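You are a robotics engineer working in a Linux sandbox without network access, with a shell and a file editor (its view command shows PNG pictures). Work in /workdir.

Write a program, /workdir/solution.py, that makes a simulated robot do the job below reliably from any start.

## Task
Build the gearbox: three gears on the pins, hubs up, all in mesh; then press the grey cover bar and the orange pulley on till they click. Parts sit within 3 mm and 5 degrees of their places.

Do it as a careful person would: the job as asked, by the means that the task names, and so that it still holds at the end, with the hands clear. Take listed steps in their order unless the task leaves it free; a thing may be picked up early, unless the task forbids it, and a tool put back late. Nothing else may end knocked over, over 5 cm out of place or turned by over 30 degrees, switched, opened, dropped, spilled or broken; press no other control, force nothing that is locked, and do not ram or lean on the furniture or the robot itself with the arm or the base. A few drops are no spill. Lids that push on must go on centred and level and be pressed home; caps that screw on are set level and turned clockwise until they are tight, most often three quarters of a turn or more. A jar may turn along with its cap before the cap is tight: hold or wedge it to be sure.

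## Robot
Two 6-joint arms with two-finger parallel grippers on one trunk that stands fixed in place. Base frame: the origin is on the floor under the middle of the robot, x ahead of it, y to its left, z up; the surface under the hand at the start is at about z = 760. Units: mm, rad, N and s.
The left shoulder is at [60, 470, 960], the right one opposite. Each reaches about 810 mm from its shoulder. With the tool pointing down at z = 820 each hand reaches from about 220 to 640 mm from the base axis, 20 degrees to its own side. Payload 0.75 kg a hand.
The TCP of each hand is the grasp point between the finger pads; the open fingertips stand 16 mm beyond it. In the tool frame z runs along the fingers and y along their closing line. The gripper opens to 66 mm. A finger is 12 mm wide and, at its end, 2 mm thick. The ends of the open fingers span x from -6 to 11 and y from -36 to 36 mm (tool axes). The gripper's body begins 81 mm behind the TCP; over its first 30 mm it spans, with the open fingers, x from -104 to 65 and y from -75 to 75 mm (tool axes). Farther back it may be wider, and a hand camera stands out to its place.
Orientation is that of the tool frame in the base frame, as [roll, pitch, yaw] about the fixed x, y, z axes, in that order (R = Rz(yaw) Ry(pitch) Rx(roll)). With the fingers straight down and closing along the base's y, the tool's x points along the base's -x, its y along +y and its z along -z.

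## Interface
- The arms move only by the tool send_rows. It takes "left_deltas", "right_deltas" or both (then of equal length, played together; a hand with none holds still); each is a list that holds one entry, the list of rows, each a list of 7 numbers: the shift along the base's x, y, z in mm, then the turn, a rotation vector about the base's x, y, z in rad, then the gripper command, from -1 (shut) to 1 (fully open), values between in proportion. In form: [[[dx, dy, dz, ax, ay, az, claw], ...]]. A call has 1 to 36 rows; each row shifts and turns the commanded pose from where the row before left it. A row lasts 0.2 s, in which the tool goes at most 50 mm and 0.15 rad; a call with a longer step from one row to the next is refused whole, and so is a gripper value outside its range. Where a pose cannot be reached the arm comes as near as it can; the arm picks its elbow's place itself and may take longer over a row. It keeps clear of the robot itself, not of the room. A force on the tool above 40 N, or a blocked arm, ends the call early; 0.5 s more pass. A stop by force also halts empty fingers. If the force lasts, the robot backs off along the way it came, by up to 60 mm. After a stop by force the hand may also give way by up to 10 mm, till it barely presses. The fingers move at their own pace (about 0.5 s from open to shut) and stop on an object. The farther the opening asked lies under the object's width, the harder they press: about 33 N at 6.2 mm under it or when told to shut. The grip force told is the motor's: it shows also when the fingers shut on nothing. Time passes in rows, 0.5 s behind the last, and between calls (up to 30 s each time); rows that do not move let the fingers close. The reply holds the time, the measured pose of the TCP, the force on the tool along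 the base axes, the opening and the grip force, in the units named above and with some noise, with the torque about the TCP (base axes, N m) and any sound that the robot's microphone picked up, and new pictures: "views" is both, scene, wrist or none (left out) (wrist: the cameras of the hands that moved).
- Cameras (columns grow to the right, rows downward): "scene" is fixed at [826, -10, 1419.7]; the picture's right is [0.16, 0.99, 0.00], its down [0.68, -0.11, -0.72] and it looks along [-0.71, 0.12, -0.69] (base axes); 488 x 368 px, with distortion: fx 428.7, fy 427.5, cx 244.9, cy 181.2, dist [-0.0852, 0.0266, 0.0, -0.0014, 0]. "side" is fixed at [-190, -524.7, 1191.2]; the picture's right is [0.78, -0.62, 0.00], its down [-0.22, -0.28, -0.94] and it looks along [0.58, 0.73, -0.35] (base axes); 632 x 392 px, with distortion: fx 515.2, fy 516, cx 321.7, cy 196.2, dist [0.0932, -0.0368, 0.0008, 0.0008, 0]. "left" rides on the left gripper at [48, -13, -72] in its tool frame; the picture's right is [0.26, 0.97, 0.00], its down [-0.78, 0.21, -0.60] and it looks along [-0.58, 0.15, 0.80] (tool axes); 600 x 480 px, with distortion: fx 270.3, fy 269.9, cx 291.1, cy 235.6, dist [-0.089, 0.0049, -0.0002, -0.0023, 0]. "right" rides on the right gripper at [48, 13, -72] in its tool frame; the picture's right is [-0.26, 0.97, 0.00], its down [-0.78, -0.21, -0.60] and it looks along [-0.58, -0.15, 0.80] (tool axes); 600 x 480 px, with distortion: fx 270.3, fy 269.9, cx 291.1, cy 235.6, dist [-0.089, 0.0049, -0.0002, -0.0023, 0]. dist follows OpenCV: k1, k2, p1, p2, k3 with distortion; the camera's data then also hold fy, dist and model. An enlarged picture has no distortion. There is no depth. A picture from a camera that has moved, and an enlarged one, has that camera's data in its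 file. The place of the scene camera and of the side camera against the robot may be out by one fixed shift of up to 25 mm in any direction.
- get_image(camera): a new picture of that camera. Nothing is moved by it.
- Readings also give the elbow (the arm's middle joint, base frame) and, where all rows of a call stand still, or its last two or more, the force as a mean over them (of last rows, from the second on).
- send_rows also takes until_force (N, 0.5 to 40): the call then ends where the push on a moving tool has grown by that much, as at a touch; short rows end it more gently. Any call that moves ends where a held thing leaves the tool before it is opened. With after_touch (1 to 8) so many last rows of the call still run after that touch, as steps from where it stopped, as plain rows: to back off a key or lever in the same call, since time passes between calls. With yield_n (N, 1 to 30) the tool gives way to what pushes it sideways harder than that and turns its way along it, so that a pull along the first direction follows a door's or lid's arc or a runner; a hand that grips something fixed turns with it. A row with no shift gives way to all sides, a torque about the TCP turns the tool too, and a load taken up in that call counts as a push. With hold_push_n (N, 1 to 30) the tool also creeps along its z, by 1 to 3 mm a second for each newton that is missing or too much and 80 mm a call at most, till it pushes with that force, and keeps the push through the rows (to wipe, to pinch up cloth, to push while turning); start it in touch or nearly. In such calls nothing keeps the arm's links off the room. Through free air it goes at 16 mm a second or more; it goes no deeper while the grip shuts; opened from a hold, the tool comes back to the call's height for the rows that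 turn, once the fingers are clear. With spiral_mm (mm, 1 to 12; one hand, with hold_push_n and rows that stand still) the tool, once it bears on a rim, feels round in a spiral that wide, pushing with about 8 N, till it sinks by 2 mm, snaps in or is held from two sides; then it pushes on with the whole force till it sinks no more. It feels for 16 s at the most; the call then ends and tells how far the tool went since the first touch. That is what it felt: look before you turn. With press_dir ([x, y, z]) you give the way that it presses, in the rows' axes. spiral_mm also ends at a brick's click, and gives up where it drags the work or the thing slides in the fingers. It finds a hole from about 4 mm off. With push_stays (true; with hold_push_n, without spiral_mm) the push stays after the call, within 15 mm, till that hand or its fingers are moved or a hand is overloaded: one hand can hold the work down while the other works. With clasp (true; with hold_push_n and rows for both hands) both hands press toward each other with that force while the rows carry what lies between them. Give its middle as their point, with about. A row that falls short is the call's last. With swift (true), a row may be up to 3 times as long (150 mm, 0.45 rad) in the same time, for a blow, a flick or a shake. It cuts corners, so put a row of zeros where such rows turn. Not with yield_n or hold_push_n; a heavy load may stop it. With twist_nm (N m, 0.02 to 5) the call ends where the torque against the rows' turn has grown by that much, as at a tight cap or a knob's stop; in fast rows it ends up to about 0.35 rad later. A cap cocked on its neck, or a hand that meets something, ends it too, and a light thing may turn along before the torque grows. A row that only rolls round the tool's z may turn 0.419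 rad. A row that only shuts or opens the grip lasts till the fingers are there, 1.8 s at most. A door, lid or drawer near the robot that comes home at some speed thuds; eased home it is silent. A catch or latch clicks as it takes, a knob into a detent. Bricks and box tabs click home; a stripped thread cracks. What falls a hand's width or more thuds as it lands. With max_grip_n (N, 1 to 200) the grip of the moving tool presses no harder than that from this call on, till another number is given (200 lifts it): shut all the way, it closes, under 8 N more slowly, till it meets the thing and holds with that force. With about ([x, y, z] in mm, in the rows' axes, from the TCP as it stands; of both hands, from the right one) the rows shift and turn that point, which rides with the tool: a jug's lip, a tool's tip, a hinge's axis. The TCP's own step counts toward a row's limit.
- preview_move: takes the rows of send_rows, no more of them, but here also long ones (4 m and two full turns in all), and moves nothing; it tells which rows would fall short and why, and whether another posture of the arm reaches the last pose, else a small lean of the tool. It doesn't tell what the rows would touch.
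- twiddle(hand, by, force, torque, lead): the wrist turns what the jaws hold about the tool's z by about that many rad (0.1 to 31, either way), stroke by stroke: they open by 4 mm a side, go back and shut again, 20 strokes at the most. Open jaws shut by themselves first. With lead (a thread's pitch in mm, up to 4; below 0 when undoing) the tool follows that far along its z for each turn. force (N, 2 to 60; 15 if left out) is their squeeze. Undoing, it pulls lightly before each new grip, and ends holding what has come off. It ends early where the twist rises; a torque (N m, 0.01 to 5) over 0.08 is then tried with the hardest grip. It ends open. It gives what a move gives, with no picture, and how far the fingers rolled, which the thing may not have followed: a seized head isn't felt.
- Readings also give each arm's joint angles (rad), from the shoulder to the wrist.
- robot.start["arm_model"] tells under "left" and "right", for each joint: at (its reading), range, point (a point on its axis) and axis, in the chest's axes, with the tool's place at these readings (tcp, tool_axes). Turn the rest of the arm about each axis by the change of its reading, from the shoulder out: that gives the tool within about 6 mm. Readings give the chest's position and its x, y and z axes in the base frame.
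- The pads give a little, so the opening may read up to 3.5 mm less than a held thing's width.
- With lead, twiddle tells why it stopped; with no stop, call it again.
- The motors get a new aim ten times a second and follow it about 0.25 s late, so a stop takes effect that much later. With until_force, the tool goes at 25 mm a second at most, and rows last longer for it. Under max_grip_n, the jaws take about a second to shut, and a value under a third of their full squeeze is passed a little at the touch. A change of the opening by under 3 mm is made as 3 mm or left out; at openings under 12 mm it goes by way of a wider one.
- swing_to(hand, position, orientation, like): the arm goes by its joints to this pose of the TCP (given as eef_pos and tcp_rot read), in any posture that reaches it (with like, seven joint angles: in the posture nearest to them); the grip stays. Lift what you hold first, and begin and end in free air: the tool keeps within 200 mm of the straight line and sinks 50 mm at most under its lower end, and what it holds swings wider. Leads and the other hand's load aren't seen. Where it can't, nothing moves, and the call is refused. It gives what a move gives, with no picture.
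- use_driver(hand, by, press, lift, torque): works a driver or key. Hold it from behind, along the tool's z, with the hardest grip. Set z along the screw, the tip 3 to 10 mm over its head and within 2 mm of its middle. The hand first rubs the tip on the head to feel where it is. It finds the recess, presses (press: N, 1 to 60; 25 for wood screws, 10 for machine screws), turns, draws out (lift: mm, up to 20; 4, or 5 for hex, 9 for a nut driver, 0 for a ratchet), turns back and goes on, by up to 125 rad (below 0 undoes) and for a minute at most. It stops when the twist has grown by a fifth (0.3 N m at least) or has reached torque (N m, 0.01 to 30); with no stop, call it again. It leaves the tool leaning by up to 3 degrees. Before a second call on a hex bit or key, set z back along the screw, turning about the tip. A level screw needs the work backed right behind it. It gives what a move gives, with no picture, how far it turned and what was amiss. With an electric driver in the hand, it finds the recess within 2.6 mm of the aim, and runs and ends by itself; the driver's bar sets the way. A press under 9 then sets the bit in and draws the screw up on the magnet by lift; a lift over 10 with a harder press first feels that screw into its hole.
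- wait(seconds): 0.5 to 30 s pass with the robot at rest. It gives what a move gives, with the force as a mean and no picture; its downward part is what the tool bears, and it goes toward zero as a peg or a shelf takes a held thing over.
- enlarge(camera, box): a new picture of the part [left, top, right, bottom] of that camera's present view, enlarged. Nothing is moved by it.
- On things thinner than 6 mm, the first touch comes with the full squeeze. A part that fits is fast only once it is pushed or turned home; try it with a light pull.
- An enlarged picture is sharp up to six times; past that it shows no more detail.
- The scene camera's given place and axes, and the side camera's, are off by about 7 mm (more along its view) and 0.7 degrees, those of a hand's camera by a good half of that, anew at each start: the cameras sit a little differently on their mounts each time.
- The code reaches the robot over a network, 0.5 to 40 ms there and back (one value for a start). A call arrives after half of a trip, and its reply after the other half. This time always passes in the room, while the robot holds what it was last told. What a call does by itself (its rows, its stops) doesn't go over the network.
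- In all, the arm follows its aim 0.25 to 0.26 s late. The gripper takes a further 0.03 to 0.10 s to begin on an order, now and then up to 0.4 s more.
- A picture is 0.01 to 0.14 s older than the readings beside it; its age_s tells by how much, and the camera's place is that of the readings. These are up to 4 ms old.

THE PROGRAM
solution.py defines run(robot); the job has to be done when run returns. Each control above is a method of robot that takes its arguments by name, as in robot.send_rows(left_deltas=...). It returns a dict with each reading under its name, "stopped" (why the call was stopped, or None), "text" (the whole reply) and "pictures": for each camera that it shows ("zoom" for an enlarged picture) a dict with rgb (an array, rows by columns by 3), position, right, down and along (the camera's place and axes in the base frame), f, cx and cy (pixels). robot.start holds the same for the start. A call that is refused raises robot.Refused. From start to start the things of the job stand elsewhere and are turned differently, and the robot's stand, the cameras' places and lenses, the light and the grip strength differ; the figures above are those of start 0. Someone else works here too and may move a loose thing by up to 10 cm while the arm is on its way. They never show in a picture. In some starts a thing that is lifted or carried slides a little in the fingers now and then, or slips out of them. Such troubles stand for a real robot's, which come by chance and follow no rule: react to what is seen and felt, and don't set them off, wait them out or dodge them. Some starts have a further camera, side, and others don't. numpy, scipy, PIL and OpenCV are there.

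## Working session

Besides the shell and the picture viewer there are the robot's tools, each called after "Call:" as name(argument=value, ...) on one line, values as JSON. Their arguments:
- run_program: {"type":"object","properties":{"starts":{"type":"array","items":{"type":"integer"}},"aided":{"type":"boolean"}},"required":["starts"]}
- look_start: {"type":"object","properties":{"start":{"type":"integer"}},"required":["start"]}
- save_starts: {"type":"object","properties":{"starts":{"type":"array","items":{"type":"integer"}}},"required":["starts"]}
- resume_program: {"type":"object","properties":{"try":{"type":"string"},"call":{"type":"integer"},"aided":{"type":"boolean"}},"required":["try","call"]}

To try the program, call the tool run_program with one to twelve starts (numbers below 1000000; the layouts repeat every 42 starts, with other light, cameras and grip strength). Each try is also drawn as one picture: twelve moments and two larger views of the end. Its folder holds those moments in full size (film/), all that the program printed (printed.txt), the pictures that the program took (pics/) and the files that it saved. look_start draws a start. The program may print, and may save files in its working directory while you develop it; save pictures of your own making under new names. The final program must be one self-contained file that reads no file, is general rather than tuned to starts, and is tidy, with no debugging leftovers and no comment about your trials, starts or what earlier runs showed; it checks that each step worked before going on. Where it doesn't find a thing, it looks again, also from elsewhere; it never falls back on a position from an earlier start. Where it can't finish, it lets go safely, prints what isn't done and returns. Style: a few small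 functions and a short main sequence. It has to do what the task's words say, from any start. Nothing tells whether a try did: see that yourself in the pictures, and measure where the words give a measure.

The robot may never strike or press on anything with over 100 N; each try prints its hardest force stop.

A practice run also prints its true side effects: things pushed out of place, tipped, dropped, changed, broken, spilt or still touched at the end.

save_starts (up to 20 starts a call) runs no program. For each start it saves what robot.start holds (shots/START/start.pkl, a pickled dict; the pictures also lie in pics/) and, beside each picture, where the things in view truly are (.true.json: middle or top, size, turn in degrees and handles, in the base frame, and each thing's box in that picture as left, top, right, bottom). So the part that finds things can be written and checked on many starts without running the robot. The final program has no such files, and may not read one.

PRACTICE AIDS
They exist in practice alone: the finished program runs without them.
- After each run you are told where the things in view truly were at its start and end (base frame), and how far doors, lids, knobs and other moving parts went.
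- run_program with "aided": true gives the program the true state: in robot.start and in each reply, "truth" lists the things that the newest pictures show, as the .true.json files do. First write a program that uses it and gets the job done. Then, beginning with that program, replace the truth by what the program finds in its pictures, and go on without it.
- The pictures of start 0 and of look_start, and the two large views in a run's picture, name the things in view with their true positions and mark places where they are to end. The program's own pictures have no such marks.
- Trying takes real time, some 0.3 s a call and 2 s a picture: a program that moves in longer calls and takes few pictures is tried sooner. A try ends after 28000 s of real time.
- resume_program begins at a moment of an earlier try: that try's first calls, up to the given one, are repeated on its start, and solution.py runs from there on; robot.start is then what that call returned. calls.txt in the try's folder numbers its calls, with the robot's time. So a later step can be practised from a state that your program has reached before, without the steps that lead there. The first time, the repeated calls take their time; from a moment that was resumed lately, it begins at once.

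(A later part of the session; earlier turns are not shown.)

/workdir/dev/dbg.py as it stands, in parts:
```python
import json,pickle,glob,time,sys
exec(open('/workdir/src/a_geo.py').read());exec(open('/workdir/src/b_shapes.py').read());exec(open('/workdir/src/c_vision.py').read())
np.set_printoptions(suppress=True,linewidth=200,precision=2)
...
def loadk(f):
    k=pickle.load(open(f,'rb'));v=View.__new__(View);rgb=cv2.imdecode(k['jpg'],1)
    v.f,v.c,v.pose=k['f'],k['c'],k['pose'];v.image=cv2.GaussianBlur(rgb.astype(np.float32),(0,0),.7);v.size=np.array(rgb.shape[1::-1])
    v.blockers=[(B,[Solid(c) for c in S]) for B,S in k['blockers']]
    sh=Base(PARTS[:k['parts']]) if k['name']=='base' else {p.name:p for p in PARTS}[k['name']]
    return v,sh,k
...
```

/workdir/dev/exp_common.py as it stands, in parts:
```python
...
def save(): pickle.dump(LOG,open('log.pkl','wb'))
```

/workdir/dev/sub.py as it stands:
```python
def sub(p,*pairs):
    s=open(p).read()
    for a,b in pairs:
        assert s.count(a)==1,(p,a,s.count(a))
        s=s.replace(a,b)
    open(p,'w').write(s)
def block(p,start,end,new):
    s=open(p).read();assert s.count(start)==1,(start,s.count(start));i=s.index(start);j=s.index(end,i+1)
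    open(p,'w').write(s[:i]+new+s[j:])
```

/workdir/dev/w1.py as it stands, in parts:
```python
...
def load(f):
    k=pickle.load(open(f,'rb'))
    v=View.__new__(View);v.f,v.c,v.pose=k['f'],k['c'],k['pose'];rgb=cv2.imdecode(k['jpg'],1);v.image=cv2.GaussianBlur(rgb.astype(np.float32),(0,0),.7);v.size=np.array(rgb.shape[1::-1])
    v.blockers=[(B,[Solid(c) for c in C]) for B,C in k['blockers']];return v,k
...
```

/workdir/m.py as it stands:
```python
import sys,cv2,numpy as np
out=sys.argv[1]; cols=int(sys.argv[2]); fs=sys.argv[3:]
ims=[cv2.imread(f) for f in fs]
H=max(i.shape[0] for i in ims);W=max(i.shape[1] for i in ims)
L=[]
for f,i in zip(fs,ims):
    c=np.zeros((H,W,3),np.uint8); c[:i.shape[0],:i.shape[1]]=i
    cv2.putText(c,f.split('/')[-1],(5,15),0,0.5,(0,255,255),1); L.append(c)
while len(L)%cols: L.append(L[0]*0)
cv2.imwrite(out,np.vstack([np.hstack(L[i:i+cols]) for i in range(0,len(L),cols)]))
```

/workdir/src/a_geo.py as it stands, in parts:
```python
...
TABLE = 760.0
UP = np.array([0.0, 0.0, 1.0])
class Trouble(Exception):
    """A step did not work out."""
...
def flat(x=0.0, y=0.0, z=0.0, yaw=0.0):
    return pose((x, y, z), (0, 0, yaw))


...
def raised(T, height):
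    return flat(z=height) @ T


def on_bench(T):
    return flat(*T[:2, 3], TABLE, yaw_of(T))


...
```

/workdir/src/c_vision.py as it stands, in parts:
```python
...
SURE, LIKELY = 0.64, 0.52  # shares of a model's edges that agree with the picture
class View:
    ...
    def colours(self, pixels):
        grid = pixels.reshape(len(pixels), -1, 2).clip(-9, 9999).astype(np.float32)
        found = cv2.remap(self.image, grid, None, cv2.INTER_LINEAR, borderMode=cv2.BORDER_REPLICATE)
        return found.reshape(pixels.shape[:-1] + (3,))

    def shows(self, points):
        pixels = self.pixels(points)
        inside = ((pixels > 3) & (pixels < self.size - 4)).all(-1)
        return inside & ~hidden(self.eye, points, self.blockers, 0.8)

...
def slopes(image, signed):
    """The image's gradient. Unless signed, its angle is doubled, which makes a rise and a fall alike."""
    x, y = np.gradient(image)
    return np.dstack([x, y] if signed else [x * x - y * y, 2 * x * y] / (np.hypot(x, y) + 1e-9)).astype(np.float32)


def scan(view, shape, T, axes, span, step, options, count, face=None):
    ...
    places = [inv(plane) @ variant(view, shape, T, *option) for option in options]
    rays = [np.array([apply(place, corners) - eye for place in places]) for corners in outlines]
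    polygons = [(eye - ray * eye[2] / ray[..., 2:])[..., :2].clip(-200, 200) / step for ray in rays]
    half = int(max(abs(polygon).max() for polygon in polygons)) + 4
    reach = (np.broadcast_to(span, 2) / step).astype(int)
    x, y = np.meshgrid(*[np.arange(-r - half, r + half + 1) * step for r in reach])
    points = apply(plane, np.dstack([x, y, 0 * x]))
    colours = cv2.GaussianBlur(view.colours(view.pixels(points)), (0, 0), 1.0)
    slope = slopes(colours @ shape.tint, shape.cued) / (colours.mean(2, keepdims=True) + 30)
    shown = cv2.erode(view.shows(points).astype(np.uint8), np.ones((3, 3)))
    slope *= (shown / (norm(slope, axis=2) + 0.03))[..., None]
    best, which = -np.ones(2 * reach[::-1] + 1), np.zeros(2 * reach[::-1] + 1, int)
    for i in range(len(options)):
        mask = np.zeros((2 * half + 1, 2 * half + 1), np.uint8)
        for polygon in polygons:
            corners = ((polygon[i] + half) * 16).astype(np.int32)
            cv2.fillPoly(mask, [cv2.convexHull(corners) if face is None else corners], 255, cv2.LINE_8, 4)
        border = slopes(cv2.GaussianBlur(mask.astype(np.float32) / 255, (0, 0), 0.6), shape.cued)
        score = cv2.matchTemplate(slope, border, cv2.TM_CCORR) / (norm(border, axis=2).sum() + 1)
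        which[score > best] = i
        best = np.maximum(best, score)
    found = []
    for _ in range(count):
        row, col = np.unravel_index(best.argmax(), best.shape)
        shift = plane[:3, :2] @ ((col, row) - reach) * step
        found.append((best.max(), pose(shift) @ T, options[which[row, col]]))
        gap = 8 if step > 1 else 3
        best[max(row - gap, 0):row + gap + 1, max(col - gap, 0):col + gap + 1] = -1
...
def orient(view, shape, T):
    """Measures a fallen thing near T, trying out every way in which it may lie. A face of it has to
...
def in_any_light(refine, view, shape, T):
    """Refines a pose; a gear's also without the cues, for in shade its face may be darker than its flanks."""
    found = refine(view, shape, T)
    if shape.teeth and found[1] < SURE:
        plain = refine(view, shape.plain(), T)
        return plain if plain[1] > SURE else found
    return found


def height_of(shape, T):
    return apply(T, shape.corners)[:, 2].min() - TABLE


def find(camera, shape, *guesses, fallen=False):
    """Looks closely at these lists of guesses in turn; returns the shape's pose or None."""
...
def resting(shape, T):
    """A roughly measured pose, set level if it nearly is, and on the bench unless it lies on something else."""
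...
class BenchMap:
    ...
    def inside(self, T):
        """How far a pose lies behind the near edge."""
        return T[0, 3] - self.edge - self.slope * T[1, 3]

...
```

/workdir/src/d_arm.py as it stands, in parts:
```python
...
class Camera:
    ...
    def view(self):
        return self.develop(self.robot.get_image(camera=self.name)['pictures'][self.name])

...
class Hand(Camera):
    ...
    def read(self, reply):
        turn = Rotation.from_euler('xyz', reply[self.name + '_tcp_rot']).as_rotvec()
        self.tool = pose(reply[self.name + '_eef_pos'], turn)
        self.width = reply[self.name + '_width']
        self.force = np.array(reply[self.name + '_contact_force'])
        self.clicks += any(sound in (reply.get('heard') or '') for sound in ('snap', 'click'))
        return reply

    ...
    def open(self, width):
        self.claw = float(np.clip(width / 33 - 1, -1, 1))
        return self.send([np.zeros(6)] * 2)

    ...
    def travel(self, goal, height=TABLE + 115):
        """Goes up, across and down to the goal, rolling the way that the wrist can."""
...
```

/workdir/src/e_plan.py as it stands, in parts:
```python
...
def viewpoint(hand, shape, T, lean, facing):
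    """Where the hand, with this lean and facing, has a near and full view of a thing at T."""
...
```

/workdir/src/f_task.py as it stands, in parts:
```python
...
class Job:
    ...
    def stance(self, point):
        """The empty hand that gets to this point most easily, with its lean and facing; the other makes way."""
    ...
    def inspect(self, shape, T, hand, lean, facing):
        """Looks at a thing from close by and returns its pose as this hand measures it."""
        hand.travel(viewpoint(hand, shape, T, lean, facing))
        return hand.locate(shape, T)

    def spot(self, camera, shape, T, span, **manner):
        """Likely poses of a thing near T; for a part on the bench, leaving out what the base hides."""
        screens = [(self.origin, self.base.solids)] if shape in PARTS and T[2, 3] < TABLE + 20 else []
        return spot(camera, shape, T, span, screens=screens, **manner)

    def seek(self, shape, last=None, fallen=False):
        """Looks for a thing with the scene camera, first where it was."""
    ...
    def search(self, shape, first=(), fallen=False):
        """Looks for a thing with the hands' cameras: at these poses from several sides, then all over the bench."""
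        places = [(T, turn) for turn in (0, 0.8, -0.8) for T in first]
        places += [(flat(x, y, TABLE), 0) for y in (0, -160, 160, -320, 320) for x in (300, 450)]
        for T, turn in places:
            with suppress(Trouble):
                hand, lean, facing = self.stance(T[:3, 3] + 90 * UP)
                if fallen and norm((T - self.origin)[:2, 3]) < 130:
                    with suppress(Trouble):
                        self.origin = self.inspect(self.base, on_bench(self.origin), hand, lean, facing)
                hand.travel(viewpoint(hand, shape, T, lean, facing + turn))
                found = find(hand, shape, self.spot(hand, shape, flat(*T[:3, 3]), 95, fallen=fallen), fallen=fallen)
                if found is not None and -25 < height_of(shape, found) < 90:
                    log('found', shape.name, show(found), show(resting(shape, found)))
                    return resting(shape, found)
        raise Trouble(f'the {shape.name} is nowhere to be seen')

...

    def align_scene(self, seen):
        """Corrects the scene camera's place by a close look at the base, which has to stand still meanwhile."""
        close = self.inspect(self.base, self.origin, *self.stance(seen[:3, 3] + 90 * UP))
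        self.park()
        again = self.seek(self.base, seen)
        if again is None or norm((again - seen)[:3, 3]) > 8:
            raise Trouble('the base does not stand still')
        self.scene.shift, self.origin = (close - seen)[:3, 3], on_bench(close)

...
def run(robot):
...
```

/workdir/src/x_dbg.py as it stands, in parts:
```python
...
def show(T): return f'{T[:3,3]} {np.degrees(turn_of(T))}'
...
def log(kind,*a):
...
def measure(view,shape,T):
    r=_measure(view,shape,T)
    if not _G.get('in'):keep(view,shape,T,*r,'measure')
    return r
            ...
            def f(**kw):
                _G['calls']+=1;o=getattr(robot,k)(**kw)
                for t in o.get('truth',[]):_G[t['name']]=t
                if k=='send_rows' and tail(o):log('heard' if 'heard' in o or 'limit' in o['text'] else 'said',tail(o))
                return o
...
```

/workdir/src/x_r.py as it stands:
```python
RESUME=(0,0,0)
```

```bash
cd /workdir; sed -n '145,185p' runs/067_start4212/calls.txt | awk '{printf "%s:%s:%s ", $1,$2,$4}'; echo; ls runs/067_start4212/pics | grep png | sort -n | sed -n '64,100p' | tr '\n' ' '; P=runs/067_start4212/pics; python3 m.py v/a.png 8 $(ls $P | grep png | sort -n | sed -n '64,95p' | sed "s#^#$P/#"); python3 - <<'E'
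from PIL import Image
im=Image.open('v/a.png'); im.resize((im.width*3//8, im.height*3//8)).save('v/a.png')
E
```

```text
145:205.8:enlarge 146:207.3:enlarge 147:208.3:send_rows 148:211.9:send_rows 149:212.0:enlarge 150:213.0:enlarge 151:214.5:send_rows 152:217.0:send_rows 153:217.0:get_image 154:217.3:enlarge 155:228.1:enlarge 156:238.0:enlarge 157:247.7:enlarge 158:259.3:enlarge 159:270.4:send_rows 160:272.9:send_rows 161:272.9:enlarge 162:276.4:send_rows 163:276.5:get_image 164:276.7:enlarge 165:287.2:enlarge 166:298.2:enlarge 167:307.9:enlarge 168:317.9:enlarge 169:328.8:send_rows 170:331.3:send_rows 171:331.3:enlarge 172:334.8:send_rows 173:334.8:get_image 174:335.1:enlarge 175:345.5:enlarge 176:354.8:enlarge 177:364.6:enlarge 178:374.2:enlarge 179:385.2:send_rows 180:388.9:send_rows 181:388.9:get_image 182:389.2:enlarge 183:398.9:enlarge 184:410.1:enlarge 185:422.6:send_rows 
180_zoom.png 182_zoom.png 183_zoom.png 185_zoom.png 189_zoom.png 191_right.png 192_zoom.png 193_zoom.png 195_zoom.png 196_zoom.png 198_zoom.png 202_zoom.png 204_right.png 205_zoom.png 206_zoom.png 207_zoom.png 209_zoom.png 210_zoom.png 214_right.png 215_zoom.png 216_zoom.png 218_zoom.png 222_zoom.png 225_zoom.png 227_zoom.png 229_zoom.png 233_zoom.png 244_scene.png 245_zoom.png 246_zoom.png 247_zoom.png 248_scene.png 249_zoom.png 250_zoom.png 251_zoom.png 252_zoom.png 253_zoom.png 
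```

View /workdir/v/a.png

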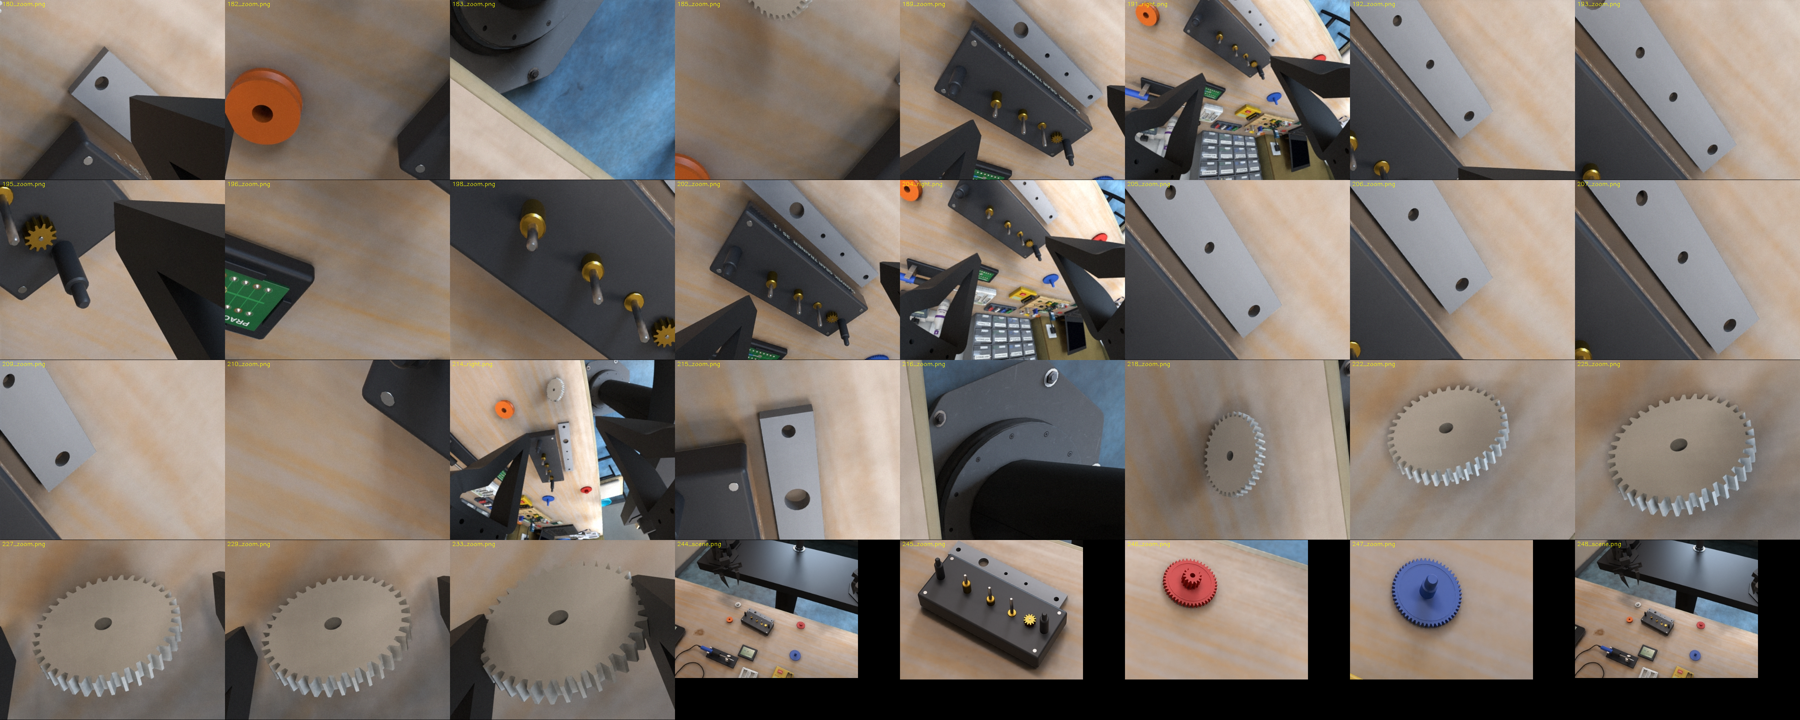

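```bash
cd /workdir; python3 - <<'E'
exec(open('dev/sub.py').read())
sub('src/c_vision.py',
("    if shape.teeth and found[1] < SURE:\n","    if shape.teeth and 0.2 < found[1] < SURE:\n"),
("""    x, y = np.gradient(image)
    return np.dstack([x, y] if signed else [x * x - y * y, 2 * x * y] / (np.hypot(x, y) + 1e-9)).astype(np.float32)
""","""    x, y = (cv2.Sobel(np.float32(image), -1, *order, ksize=1, scale=0.5) for order in ((1, 0), (0, 1)))
    size = cv2.magnitude(x, y)
    return cv2.merge((x, y) if signed else ((x * x - y * y) / (size + 1e-9), 2 * x * y / (size + 1e-9))), size
"""),
("""The image's gradient. Unless signed, its angle is doubled, which makes a rise and a fall alike.""",
 """The image's gradient and its size. Unless signed, its angle is doubled, so that a rise and a fall are alike."""),
("""    slope = slopes(colours @ shape.tint, shape.cued) / (colours.mean(2, keepdims=True) + 30)
    shown = cv2.erode(view.shows(points).astype(np.uint8), np.ones((3, 3)))
    slope *= (shown / (norm(slope, axis=2) + 0.03))[..., None]
""","""    slope, size = slopes(colours @ shape.tint, shape.cued)
    shown = cv2.erode(view.shows(points).astype(np.uint8), np.ones((3, 3)))
    slope *= (shown / (size + 0.03 * (colours.mean(2) + 30)))[..., None]
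"""),
("""        border = slopes(cv2.GaussianBlur(mask.astype(np.float32) / 255, (0, 0), 0.6), shape.cued)
        score = cv2.matchTemplate(slope, border, cv2.TM_CCORR) / (norm(border, axis=2).sum() + 1)
""","""        border, size = slopes(cv2.GaussianBlur(mask.astype(np.float32) / 255, (0, 0), 0.6), shape.cued)
        score = cv2.matchTemplate(slope, border, cv2.TM_CCORR) / (size.sum() + 1)
"""))
sub('src/f_task.py',
("""                found = find(hand, shape, self.spot(hand, shape, flat(*T[:3, 3]), 95, fallen=fallen), fallen=fallen)
""","""                guesses = self.spot(hand, shape, flat(*T[:3, 3]), 95, fallen, margin=0)
                found = find(hand, shape, [T] if T is hint else [], guesses, fallen=fallen)
"""))
E
grep -n "self.spot\|def spot\|def search\|self.search" src/*.py; cat > dev/pr.py <<'E'
exec(open('/workdir/dev/z2.py').read().split("if __name__")[0])
import cProfile,pstats
r=pickle.load(open('v/zb0.pkl','rb'))[20];v,sh,k=loadk(r['f'])
cProfile.run('print(orient(v,sh,r["g"])[1],r["q"])','/tmp/p');pstats.Stats('/tmp/p').sort_stats('tottime').print_stats(8)
E
python3 dev/pr.py | grep -v '^$' | cut -c1-130
```

```text
src/c_vision.py:105:def spot(camera, shape, T, span, swing=np.pi / 2, plausible=lambda guess: True, fallen=False, screens=()):
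src/f_task.py:59:    def spot(self, camera, shape, T, span, **manner):
src/f_task.py:70:        guesses = self.spot(self.scene, shape, flat(400, 0, TABLE), (220, 400), plausible=plausible, fallen=fallen)
src/f_task.py:73:    def search(self, shape, first=(), fallen=False):
src/f_task.py:84:                guesses = self.spot(hand, shape, flat(*T[:3, 3]), 95, fallen, margin=0)
src/f_task.py:98:        self.trace = self.search(part, [T for T in places if T is not None], fallen=True)
src/f_task.py:117:            self.origin = on_bench(self.search(self.base) if found is None else found)
0.5992217898832685 0.5992217898832685
Sat Dec 26 07:49:34 2026    /tmp/p
         917618 function calls (909554 primitive calls) in 6.976 seconds
   Ordered by: internal time
   List reduced from 194 to 8 due to restriction <8>
   ncalls  tottime  percall  cumtime  percall filename:lineno(function)
     3348    5.159    0.002    5.159    0.002 {matchTemplate}
      105    0.178    0.002    6.470    0.062 <string>:59(scan)
    13362    0.137    0.000    0.137    0.000 {method 'reduce' of 'numpy.ufunc' objects}
     6906    0.102    0.000    0.102    0.000 {Sobel}
    13988    0.097    0.000    0.100    0.000 <string>:49(apply)
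     3453    0.090    0.000    0.090    0.000 {GaussianBlur}
    19076    0.082    0.000    0.082    0.000 {Rodrigues}
```

```bash
cd /workdir; python3 - <<'E'
import cv2,numpy as np,time
cv2.setNumThreads(1)
for h,r in((30,15),(30,3),(70,20),(18,150)):
    I=np.random.rand(2*(h+r)+1,2*(h+r)+1,2).astype('f');T=np.random.rand(2*h+1,2*h+1,2).astype('f');a,b=cv2.split(I);c,d=cv2.split(T)
    o=[]
    for f in(lambda:cv2.matchTemplate(I,T,cv2.TM_CCORR),lambda:cv2.matchTemplate(a,c,cv2.TM_CCORR)+cv2.matchTemplate(b,d,cv2.TM_CCORR)):
        t=time.time()
        for _ in range(50):f()
        o.append(round((time.time()-t)*20,2))
    print(h,r,o)
E
```

```text
30 15 [1.25, 1.26]
30 3 [0.97, 1.1]
70 20 [3.2, 3.29]
18 150 [13.42, 2.7]
```

```bash
cd /workdir; python3 - <<'E'
exec(open('dev/sub.py').read())
sub('src/c_vision.py',
("    return cv2.merge((x, y) if signed else ((x * x - y * y) / (size + 1e-9), 2 * x * y / (size + 1e-9))), size\n",
 "    return np.array([x, y] if signed else [x * x - y * y, 2 * x * y] / (size + 1e-9)), size\n"),
("    slope *= (shown / (size + 0.03 * (colours.mean(2) + 30)))[..., None]\n","    slope *= shown / (size + 0.03 * (colours.mean(2) + 30))\n"),
("        score = cv2.matchTemplate(slope, border, cv2.TM_CCORR) / (size.sum() + 1)\n","        score = sum(cv2.matchTemplate(*pair, cv2.TM_CCORR) for pair in zip(slope, border)) / (size.sum() + 1)\n"))
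block('src/f_task.py',"    def search(self, shape","    def align_scene",'''    def search(self, shape, first=(), fallen=False):
        """Looks for a thing with the hands' cameras: at these poses from several sides, then all over the bench."""
        places = [(T, turn) for turn in (0, 0.8, -0.8) for T in first]
        places += [(flat(x, y, TABLE), 0) for y in (0, -160, 160, -320, 320) for x in (300, 450)]
        for T, turn in places:
            with suppress(Trouble):
                hand, lean, facing = self.stance(T[:3, 3] + 90 * UP)
                if fallen and norm((T - self.origin)[:2, 3]) < 130:
                    with suppress(Trouble):
                        self.origin = self.inspect(self.base, on_bench(self.origin), hand, lean, facing)
                hand.travel(viewpoint(hand, shape, T, lean, facing + turn))
                guesses = self.spot(hand, shape, flat(*T[:3, 3]), 95, lambda G: self.bench.inside(G) > 0, fallen)
                found = find(hand, shape, [T] if T is self.trace else [], guesses, fallen=fallen)
                if found is not None and -25 < height_of(shape, found) < 90:
                    log('found', shape.name, show(found), show(resting(shape, found)))
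                    return resting(shape, found)
        self.trace = None
        raise Trouble(f'the {shape.name} is nowhere to be seen')

    def seek_fallen(self, part):
        """Finds a part however it lies: where it was last or where the scene camera sees it, else about the base."""
        for fallen in (False, True):
            if self.trace is None:
                self.trace = self.seek(part, fallen=fallen)
        log('fallen', None if self.trace is None else show(self.trace))
        places = (self.trace, raised(self.origin, 40), on_bench(self.origin))
        self.trace = self.search(part, [T for T in places if T is not None], fallen=True)
        return self.trace

''')
sub('src/f_task.py',
("    def spot(self, camera, shape, T, span, **manner):","    def spot(self, camera, shape, T, span, plausible, fallen):"),
("screens=screens, **manner)","plausible=plausible, fallen=fallen, screens=screens)"),
("(220, 400), plausible=plausible, fallen=fallen)","(220, 400), plausible, fallen)"))
E
sed -i "s/^    if not _G.get('in'):keep(view,shape,T,\*r,'measure')/    if not _G.get('in') and r[1]>.4:keep(view,shape,T,*r,'measure')/" src/x_dbg.py; ./mk.sh x_dbg.py x_r.py; python3 dev/pr.py | head -4 | cut -c1-100; cat dev/reg4.py | head -30
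```

```text
0.5992217898832685 0.5992217898832685
Sat Dec 26 07:50:06 2026    /tmp/p

         934358 function calls (926294 primitive calls) in 7.063 seconds
# acquisition of the base from the first guess of each find
exec(open('/workdir/dev/dbg.py').read())
import os
def cases(runs):
  out=[]
  for R in runs:
    prev=None
    for f in sorted(glob.glob(f'/workdir/runs/{R}/k*.pkl')):
        k=pickle.load(open(f,'rb'))
        ok=k['kind']=='measure' and k['name']=='base' and k['pose'][2,3]<1250
        if ok and not(prev is not None and norm(prev-k['pose'][:3,3])<3):out.append((R,int(f[-7:-4])))
        prev=k['pose'][:3,3] if ok else None
  return out
if __name__=='__main__':
  C=cases([os.path.basename(p) for a in sys.argv[3:] for p in sorted(glob.glob(f'/workdir/runs/{a}'))])
  C=[c for c in C if K(*c)[2]['q']<float(sys.argv[1]) or hash(c[1])%int(sys.argv[2])==0]
  Q=[];t=time.time()
  for R,n in C:
    v,sh,k=K(R,n);T,q=measure(v,sh,k['T0']);Q.append((q,k['q']))
    if q<.66 or k['q']<.66 or norm((T-k['T'])[:3,3])>2:print(R,n,len(sh.parts),f"{k['q']:.2f}->{q:.2f}",(T-k['T'])[:3,3].round(1),(T-k['T0'])[:3,3].round(1),apply(inv(T),v.eye).round())
  print(len(C),np.mean(Q,0),(time.time()-t)/len(C),'s each')
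```

Call:
resume_program(try="065_start6000", call=109)

```text
start 6000: the program ran to its end; ended at 403 s after 134 calls; force stops 0; side effects: none; picture: runs/068_start6000/film.png
truly, at the start (base frame, mm): gearbox base middle [338.0, -110.0, 794.0], turned 99.0 degrees; white gear middle [267.0, -299.0, 768.0], turned 153.0 degrees; red gear middle [383.0, 70.0, 768.0], turned 66.0 degrees; blue gear middle [325.0, 198.0, 776.0], turned 72.0 degrees; cover bar middle [252.0, 44.0, 764.0], turned -89.0 degrees; pulley middle [243.0, -136.0, 766.0], turned 178.0 degrees; test button middle [526.0, 138.0, 780.0], slid to -0.0 (shut 0.0, open 2.0); green practice board middle [495.0, -35.0, 774.0], turned -90.0 degrees; steel board holder middle [495.0, -35.0, 767.0], turned -90.0 degrees; yellow battery tester middle [545.0, 155.0, 774.0], turned -94.0 degrees; soldering iron middle [561.0, -156.0, 799.0], turned -90.0 degrees; soldering iron rest middle [560.0, -140.0, 783.0], turned -90.0 degrees; white battery charger middle [620.0, 15.0, 777.0], turned -88.0 degrees; yellow propeller middle [650.0, 270.0, 806.0], turned to -0.0 degrees (shut 0.0, open 360.0); soldering iron lead middle [673.0, -284.0, 766.0]; experiment board middle [600.0, 360.0, 780.0], turned -87.0 degrees
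truly, at the end (base frame, mm): gearbox base middle [338.0, -110.0, 794.0], turned 99.0 degrees; white gear middle [342.0, -138.0, 800.0], turned 101.0 degrees; red gear middle [383.0, 70.0, 768.0], turned 66.0 degrees; blue gear middle [325.0, 198.0, 776.0], turned 72.0 degrees; cover bar middle [252.0, 44.0, 764.0], turned -89.0 degrees; pulley middle [243.0, -136.0, 766.0], turned 178.0 degrees; empty white reel middle [435.0, -595.0, 772.0], turned -70.0 degrees; servo dial middle [553.0, 369.0, 790.0], turned to 0.0 degrees (shut 0.0, open 180.0); motor switch middle [543.0, 419.0, 782.0], slid to 0.0 (shut 0.0, open 12.0); yellow bell button middle [552.0, 323.0, 779.0], slid to -0.0 (shut 0.0, open 2.0); soldering iron middle [561.0, -156.0, 799.0], turned -90.0 degrees; experiment board middle [600.0, 360.0, 780.0], turned -87.0 degrees; test button middle [526.0, 138.0, 780.0], slid to -0.0 (shut 0.0, open 2.0); top desk drawer middle [385.0, -519.0, 618.0], slid to 0.0 (shut 0.0, open 360.0); kitchen scale middle [610.0, -470.0, 769.0], turned -90.0 degrees; yellow battery tester middle [545.0, 155.0, 774.0], turned -94.0 degrees
truly, parts that move: test button slides from 0 (shut) to 2 (open) mm: -0 at the start, -0 to -0 on the way, -0 at the end; yellow propeller turns from 0 (shut) to 360 (open) degrees: -0 at the start, -0 to -0 on the way, -0 at the end; spray head slides from 0 (shut) to 5 (open) mm: -0 at the start, -0 to -0 on the way, -0 at the end; top desk drawer slides from 0 (shut) to 360 (open) mm: 0 at the start, 0 to 0 on the way, 0 at the end; servo dial turns from 0 (shut) to 180 (open) degrees: 0 at the start, 0 to 0 on the way, 0 at the end; motor switch slides from 0 (shut) to 12 (open) mm: 0 at the start, 0 to 0 on the way, 0 at the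 end; yellow bell button slides from 0 (shut) to 2 (open) mm: -0 at the start, -0 to -0 on the way, -0 at the end; board power switch slides from 0 (shut) to 12 (open) mm: 0 at the start, 0 to 0 on the way, 0 at the end
```

Call:
resume_program(try="065_start6006", call=104)

```text
start 6006: the program ran to its end; ended at 903 s after 269 calls; force stops 0; side effects: none; picture: runs/069_start6006/film.png
truly, at the start (base frame, mm): gearbox base middle [349.0, 6.0, 794.0], turned -108.0 degrees; white gear middle [283.0, -140.0, 768.0], turned 37.0 degrees; red gear middle [411.0, 170.0, 768.0], turned 39.0 degrees; blue gear middle [408.0, 276.0, 776.0], turned 179.0 degrees; cover bar middle [255.0, 77.0, 764.0], turned -92.0 degrees; pulley middle [433.0, -122.0, 766.0], turned 89.0 degrees; tester contact spring middle [521.0, 232.0, 785.0], slid to -0.0 (shut 0.0, open 2.0); test button middle [526.0, 188.0, 780.0], slid to -0.0 (shut 0.0, open 2.0); green practice board middle [495.0, 15.0, 774.0], turned -90.0 degrees; yellow battery tester middle [545.0, 205.0, 774.0], turned -94.0 degrees; soldering iron middle [561.0, -105.0, 799.0], turned -90.0 degrees; steel board holder middle [495.0, 15.0, 767.0], turned -90.0 degrees; yellow bell button middle [552.0, 373.0, 779.0], slid to -0.0 (shut 0.0, open 2.0); soldering iron rest middle [560.0, -90.0, 783.0], turned -90.0 degrees; servo dial middle [552.0, 420.0, 790.0], turned to 0.0 degrees (shut 0.0, open 180.0); first bay contact spring middle [576.0, 80.0, 791.0], slid to -0.0 (shut 0.0, open 2.0)
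truly, at the end (base frame, mm): gearbox base middle [349.0, 6.0, 794.0], turned -108.0 degrees; white gear middle [357.0, 33.0, 800.0], turned 45.0 degrees; red gear middle [411.0, 170.0, 768.0], turned 39.0 degrees; blue gear middle [408.0, 276.0, 776.0], turned 179.0 degrees; cover bar middle [255.0, 77.0, 764.0], turned -92.0 degrees; pulley middle [433.0, -122.0, 766.0], turned 89.0 degrees; mug middle [530.0, -620.0, 807.0], turned -120.0 degrees; tester contact spring middle [521.0, 232.0, 785.0], slid to -0.0 (shut 0.0, open 2.0); servo dial middle [552.0, 420.0, 790.0], turned to 0.0 degrees (shut 0.0, open 180.0); yellow bell button middle [552.0, 373.0, 779.0], slid to -0.0 (shut 0.0, open 2.0); motor switch middle [543.0, 469.0, 782.0], slid to 0.0 (shut 0.0, open 12.0); test button middle [526.0, 188.0, 780.0], slid to -0.0 (shut 0.0, open 2.0); board power switch middle [541.0, 507.0, 782.0], slid to 0.0 (shut 0.0, open 12.0); yellow battery tester middle [545.0, 205.0, 774.0], turned -94.0 degrees; top desk drawer middle [385.0, -469.0, 618.0], slid to 0.0 (shut 0.0, open 360.0); experiment board middle [600.0, 410.0, 780.0], turned -87.0 degrees
truly, parts that move: tester contact spring slides from 0 (shut) to 2 (open) mm: -0 at the start, -0 to -0 on the way, -0 at the end; test button slides from 0 (shut) to 2 (open) mm: -0 at the start, -0 to -0 on the way, -0 at the end; yellow bell button slides from 0 (shut) to 2 (open) mm: -0 at the start, -0 to -0 on the way, -0 at the end; servo dial turns from 0 (shut) to 180 (open) degrees: 0 at the start, 0 to 0 on the way, 0 at the end; first bay contact spring slides from 0 (shut) to 2 (open) mm: -0 at the start, -0 to -0 on the way, -0 at the end; second bay contact spring slides from 0 (shut) to 2 (open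) mm: -0 at the start, -0 to -0 on the way, -0 at the end; motor switch slides from 0 (shut) to 12 (open) mm: 0 at the start, 0 to 0 on the way, 0 at the end; board power switch slides from 0 (shut) to 12 (open) mm: 0 at the start, 0 to 0 on the way, 0 at the end
```

Call:
resume_program(try="065_start6007", call=67)

```text
start 6007: the program ran to its end; ended at 443 s after 174 calls; force stops 0; side effects: none; picture: runs/070_start6007/film.png
truly, at the start (base frame, mm): gearbox base middle [448.0, 96.0, 794.0], turned -85.0 degrees; white gear middle [377.0, 301.0, 768.0], turned -45.0 degrees; red gear middle [353.0, 117.0, 768.0], turned 3.0 degrees; blue gear middle [317.0, 23.0, 776.0], turned 9.0 degrees; cover bar middle [362.0, -139.0, 764.0], turned -153.0 degrees; pulley middle [510.0, -28.0, 766.0], turned -113.0 degrees; green practice board middle [545.0, 115.0, 774.0], turned -90.0 degrees; steel board holder middle [545.0, 115.0, 767.0], turned -90.0 degrees; test button middle [576.0, 288.0, 780.0], slid to -0.0 (shut 0.0, open 2.0); soldering iron middle [611.0, -6.0, 799.0], turned -90.0 degrees; yellow battery tester middle [595.0, 305.0, 774.0], turned -94.0 degrees; soldering iron rest middle [610.0, 10.0, 783.0], turned -90.0 degrees; white battery charger middle [670.0, 165.0, 777.0], turned -88.0 degrees; empty white reel middle [485.0, -445.0, 772.0], turned -70.0 degrees
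truly, at the end (base frame, mm): gearbox base middle [448.0, 96.0, 794.0], turned -85.0 degrees; white gear middle [445.0, 124.0, 800.0], turned 71.0 degrees; red gear middle [353.0, 117.0, 768.0], turned 3.0 degrees; blue gear middle [317.0, 23.0, 776.0], turned 9.0 degrees; cover bar middle [362.0, -139.0, 764.0], turned -153.0 degrees; pulley middle [510.0, -28.0, 766.0], turned -113.0 degrees; empty white reel middle [485.0, -445.0, 772.0], turned -70.0 degrees; kitchen scale tare button middle [574.0, -375.0, 779.0], slid to -0.0 (shut 0.0, open 2.0); test button middle [576.0, 288.0, 780.0], slid to -0.0 (shut 0.0, open 2.0); mug middle [580.0, -520.0, 807.0], turned -120.0 degrees; yellow battery tester middle [595.0, 305.0, 774.0], turned -94.0 degrees; yellow bell button middle [602.0, 473.0, 779.0], slid to -0.0 (shut 0.0, open 2.0); top desk drawer middle [435.0, -369.0, 618.0], slid to 0.0 (shut 0.0, open 360.0); servo dial middle [603.0, 519.0, 790.0], turned to 0.0 degrees (shut 0.0, open 180.0); green practice board middle [545.0, 115.0, 774.0], turned -90.0 degrees; steel board holder middle [545.0, 115.0, 767.0], turned -90.0 degrees
truly, parts that move: test button slides from 0 (shut) to 2 (open) mm: -0 at the start, -0 to -0 on the way, -0 at the end; motor switch slides from 0 (shut) to 12 (open) mm: 0 at the start, 0 to 0 on the way, 0 at the end; top desk drawer slides from 0 (shut) to 360 (open) mm: 0 at the start, 0 to 0 on the way, 0 at the end; spray head slides from 0 (shut) to 5 (open) mm: -0 at the start, -0 to -0 on the way, -0 at the end; yellow propeller turns from 0 (shut) to 360 (open) degrees: -0 at the start, -0 to -0 on the way, -0 at the end; kitchen scale tare button slides from 0 (shut) to 2 (open) mm: -0 at the start, -0 to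 -0 on the way, -0 at the end; yellow bell button slides from 0 (shut) to 2 (open) mm: -0 at the start, -0 to -0 on the way, -0 at the end; servo dial turns from 0 (shut) to 180 (open) degrees: 0 at the start, 0 to 0 on the way, 0 at the end
```

Call:
resume_program(try="065_start6009", call=68)

```text
start 6009: the program ran to its end; ended at 268 s after 104 calls; force stops 0; side effects: none; picture: runs/071_start6009/film.png
truly, at the start (base frame, mm): gearbox base middle [367.0, 21.0, 794.0], turned -108.0 degrees; white gear middle [509.0, -100.0, 768.0], turned 180.0 degrees; red gear middle [352.0, -115.0, 768.0], turned -164.0 degrees; blue gear middle [403.0, 182.0, 776.0], turned 63.0 degrees; cover bar middle [505.0, 159.0, 764.0], turned -75.0 degrees; pulley middle [476.0, 33.0, 766.0], turned -151.0 degrees; soldering iron middle [611.0, -105.0, 799.0], turned -90.0 degrees; soldering iron rest middle [610.0, -90.0, 783.0], turned -90.0 degrees; green practice board middle [545.0, 15.0, 774.0], turned -90.0 degrees; steel board holder middle [545.0, 15.0, 767.0], turned -90.0 degrees; second bay contact spring middle [627.0, 46.0, 791.0], slid to -0.0 (shut 0.0, open 2.0); test button middle [576.0, 188.0, 780.0], slid to -0.0 (shut 0.0, open 2.0); first bay contact spring middle [626.0, 80.0, 791.0], slid to -0.0 (shut 0.0, open 2.0); yellow battery tester middle [595.0, 205.0, 774.0], turned -94.0 degrees; soldering iron lead middle [723.0, -234.0, 766.0]; kitchen scale middle [660.0, -420.0, 769.0], turned -90.0 degrees
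truly, at the end (base frame, mm): gearbox base middle [367.0, 21.0, 794.0], turned -108.0 degrees; white gear middle [376.0, 47.0, 800.0], turned -159.0 degrees; red gear middle [352.0, -115.0, 768.0], turned -164.0 degrees; blue gear middle [403.0, 182.0, 776.0], turned 63.0 degrees; cover bar middle [505.0, 159.0, 764.0], turned -75.0 degrees; pulley middle [476.0, 33.0, 766.0], turned -151.0 degrees; empty white reel middle [485.0, -545.0, 772.0], turned -70.0 degrees; mug middle [580.0, -620.0, 807.0], turned -120.0 degrees; servo dial middle [602.0, 420.0, 790.0], turned to 0.0 degrees (shut 0.0, open 180.0); yellow bell button middle [602.0, 373.0, 779.0], slid to -0.0 (shut 0.0, open 2.0); motor switch middle [593.0, 469.0, 782.0], slid to 0.0 (shut 0.0, open 12.0); board power switch middle [591.0, 507.0, 782.0], slid to 0.0 (shut 0.0, open 12.0); test button middle [576.0, 188.0, 780.0], slid to -0.0 (shut 0.0, open 2.0); yellow battery tester middle [595.0, 205.0, 774.0], turned -94.0 degrees; top desk drawer middle [435.0, -469.0, 618.0], slid to 0.0 (shut 0.0, open 360.0)
truly, parts that move: second bay contact spring slides from 0 (shut) to 2 (open) mm: -0 at the start, -0 to -0 on the way, -0 at the end; test button slides from 0 (shut) to 2 (open) mm: -0 at the start, -0 to -0 on the way, -0 at the end; first bay contact spring slides from 0 (shut) to 2 (open) mm: -0 at the start, -0 to -0 on the way, -0 at the end; servo dial turns from 0 (shut) to 180 (open) degrees: 0 at the start, 0 to 0 on the way, 0 at the end; yellow bell button slides from 0 (shut) to 2 (open) mm: -0 at the start, -0 to -0 on the way, -0 at the end; motor switch slides from 0 (shut) to 12 (open) mm: 0 at the start, 0 to 0 on the way, 0 at the end; board power switch slides from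 0 (shut) to 12 (open) mm: 0 at the start, 0 to 0 on the way, 0 at the end; top desk drawer slides from 0 (shut) to 360 (open) mm: 0 at the start, 0 to 0 on the way, 0 at the end
```

```bash
cd /workdir; cat > t2.sh <<'E'
#!/bin/sh
for r in "$@"; do for d in runs/$r*; do echo $d $(grep -c . $d/calls.txt); grep "trouble\|drag\|hold \|found\|said\|fallen\|lay \|placed\|plan" $d/log.txt | grep -v "first touch" | sed 's/ q .*//; s/ #[0-9]*//; s/\(found[^]]*\]\).*\(\[[^[]*\]\)$/\1 \2/; s/\.\([0-9]\)[0-9]*/.\1/g; s/  */ /g' | cut -c1-90 | tr '\n' ';'; echo; done; done
E
chmod +x t2.sh; ./t2.sh 068 069 070 071
```

```text
runs/068_start6000 243
c50 fallen [463.8 20.0 771.4] [-24.4 4.6 36.8];c54 found white gear [462.6 16.0 769.2] [-25.1 5.7 37.2];c54 hold 0.9;c54 plan white gear left 0.3 -0.1 50;c67 lay 0.0 0.0 4.7;c83 plan white gear right 0.3 -1.0 29;c130 placed white gear [-0.1 0.6 1.0] [0.0 0.1 5.1];
runs/069_start6006 373
c55 fallen None;c148 found white gear [ 263.8 -115.6 775.7] [131.3 -30.1 -14.7 ];c148 hold 14.5;c148 plan white gear right -0.2 0.1 50;c161 lay 2.3 -0.2 18.5;c179 fallen [ 415.3 -208.1 776.6] [131.4 27.6 23.4];c183 found white gear [ 415.4 -209.5 777.0] [123.7 52. 9.3 ];c183 hold 8.2;c183 plan white gear right -0.5 -1.7 50;c196 lay 1.0 0.7 11.0;c215 fallen [ 414.4 -207.9 775.5 ] [23.5 64.8 99.0];c219 found white gear [ 402.6 -209.0 759.3] [ 0. 0. 117.3];c219 plan white gear right 0.3 0.0 29;c265 placed white gear [ 0.0 -0.5 1.0] [-0.0 0.0 -4.0];
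runs/070_start6007 241
c45 fallen [ 369.7 -121.9 785.5] [-0.5 -0.2 1.3];c49 found white gear [ 365.9 -136.2 791.7] [178.1 4.5 -2.7];c49 hold 17.7;c49 plan white gear right 0.2 -0.3 50;c62 lay 2.3 -0.5 19.1;c80 fallen [368.3 -44.2 776.6] [-136.2 83.0 70.0];c84 found white gear [365.6 -41.0 771.1 ] [105.3 -88.4 -34.3 ];c84 hold 8.5;c84 plan white gear right -0.4 2.4 50;c101 lay 0.9 0.9 11.3;c119 fallen [370.0 -43.0 774.2 ] [ 33.5 51.9 108.1];c127 found white gear [349.1 -51.3 762.6] [ 0. 0. -21.1];c127 plan white gear left 0.3 0.0 29;c170 placed white gear [-0.1 -0.4 0.9] [-0.1 0.2 -1.3 ];
runs/071_start6009 172
c55 fallen None;c61 found white gear [387.1 -2.6 790.5] [0. 0. 0.6];c61 plan white gear left 0.2 0.0 29;c100 placed white gear [0.0 0.0 1.0] [-0.0 0.1 2.5 ];
```

```bash
cd /workdir && cat final.sh && ./final.sh && wc -l solution.py && awk 'length>120' solution.py | wc -l && grep -n -i "log\b\|debug\|RESUME\|print" solution.py
```

```text
#!/bin/sh
cd /workdir/src; cat [a-w]_*.py | grep -v '^ *log(\|^ *debug_start(' > ../solution.py; python3 -m py_compile ../solution.py
1587 solution.py
0
1013:def footprint(part):
1314:                points = apply(T, footprint(part))
1396:            gaps = [clearance(apply(pose(shift * share) @ T, footprint(part)), bodies) for share in (0.3, 0.6, 1)]
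1584:        print(f'Not fitted: {", ".join(part.name for part in left)} ({trouble}).')
```

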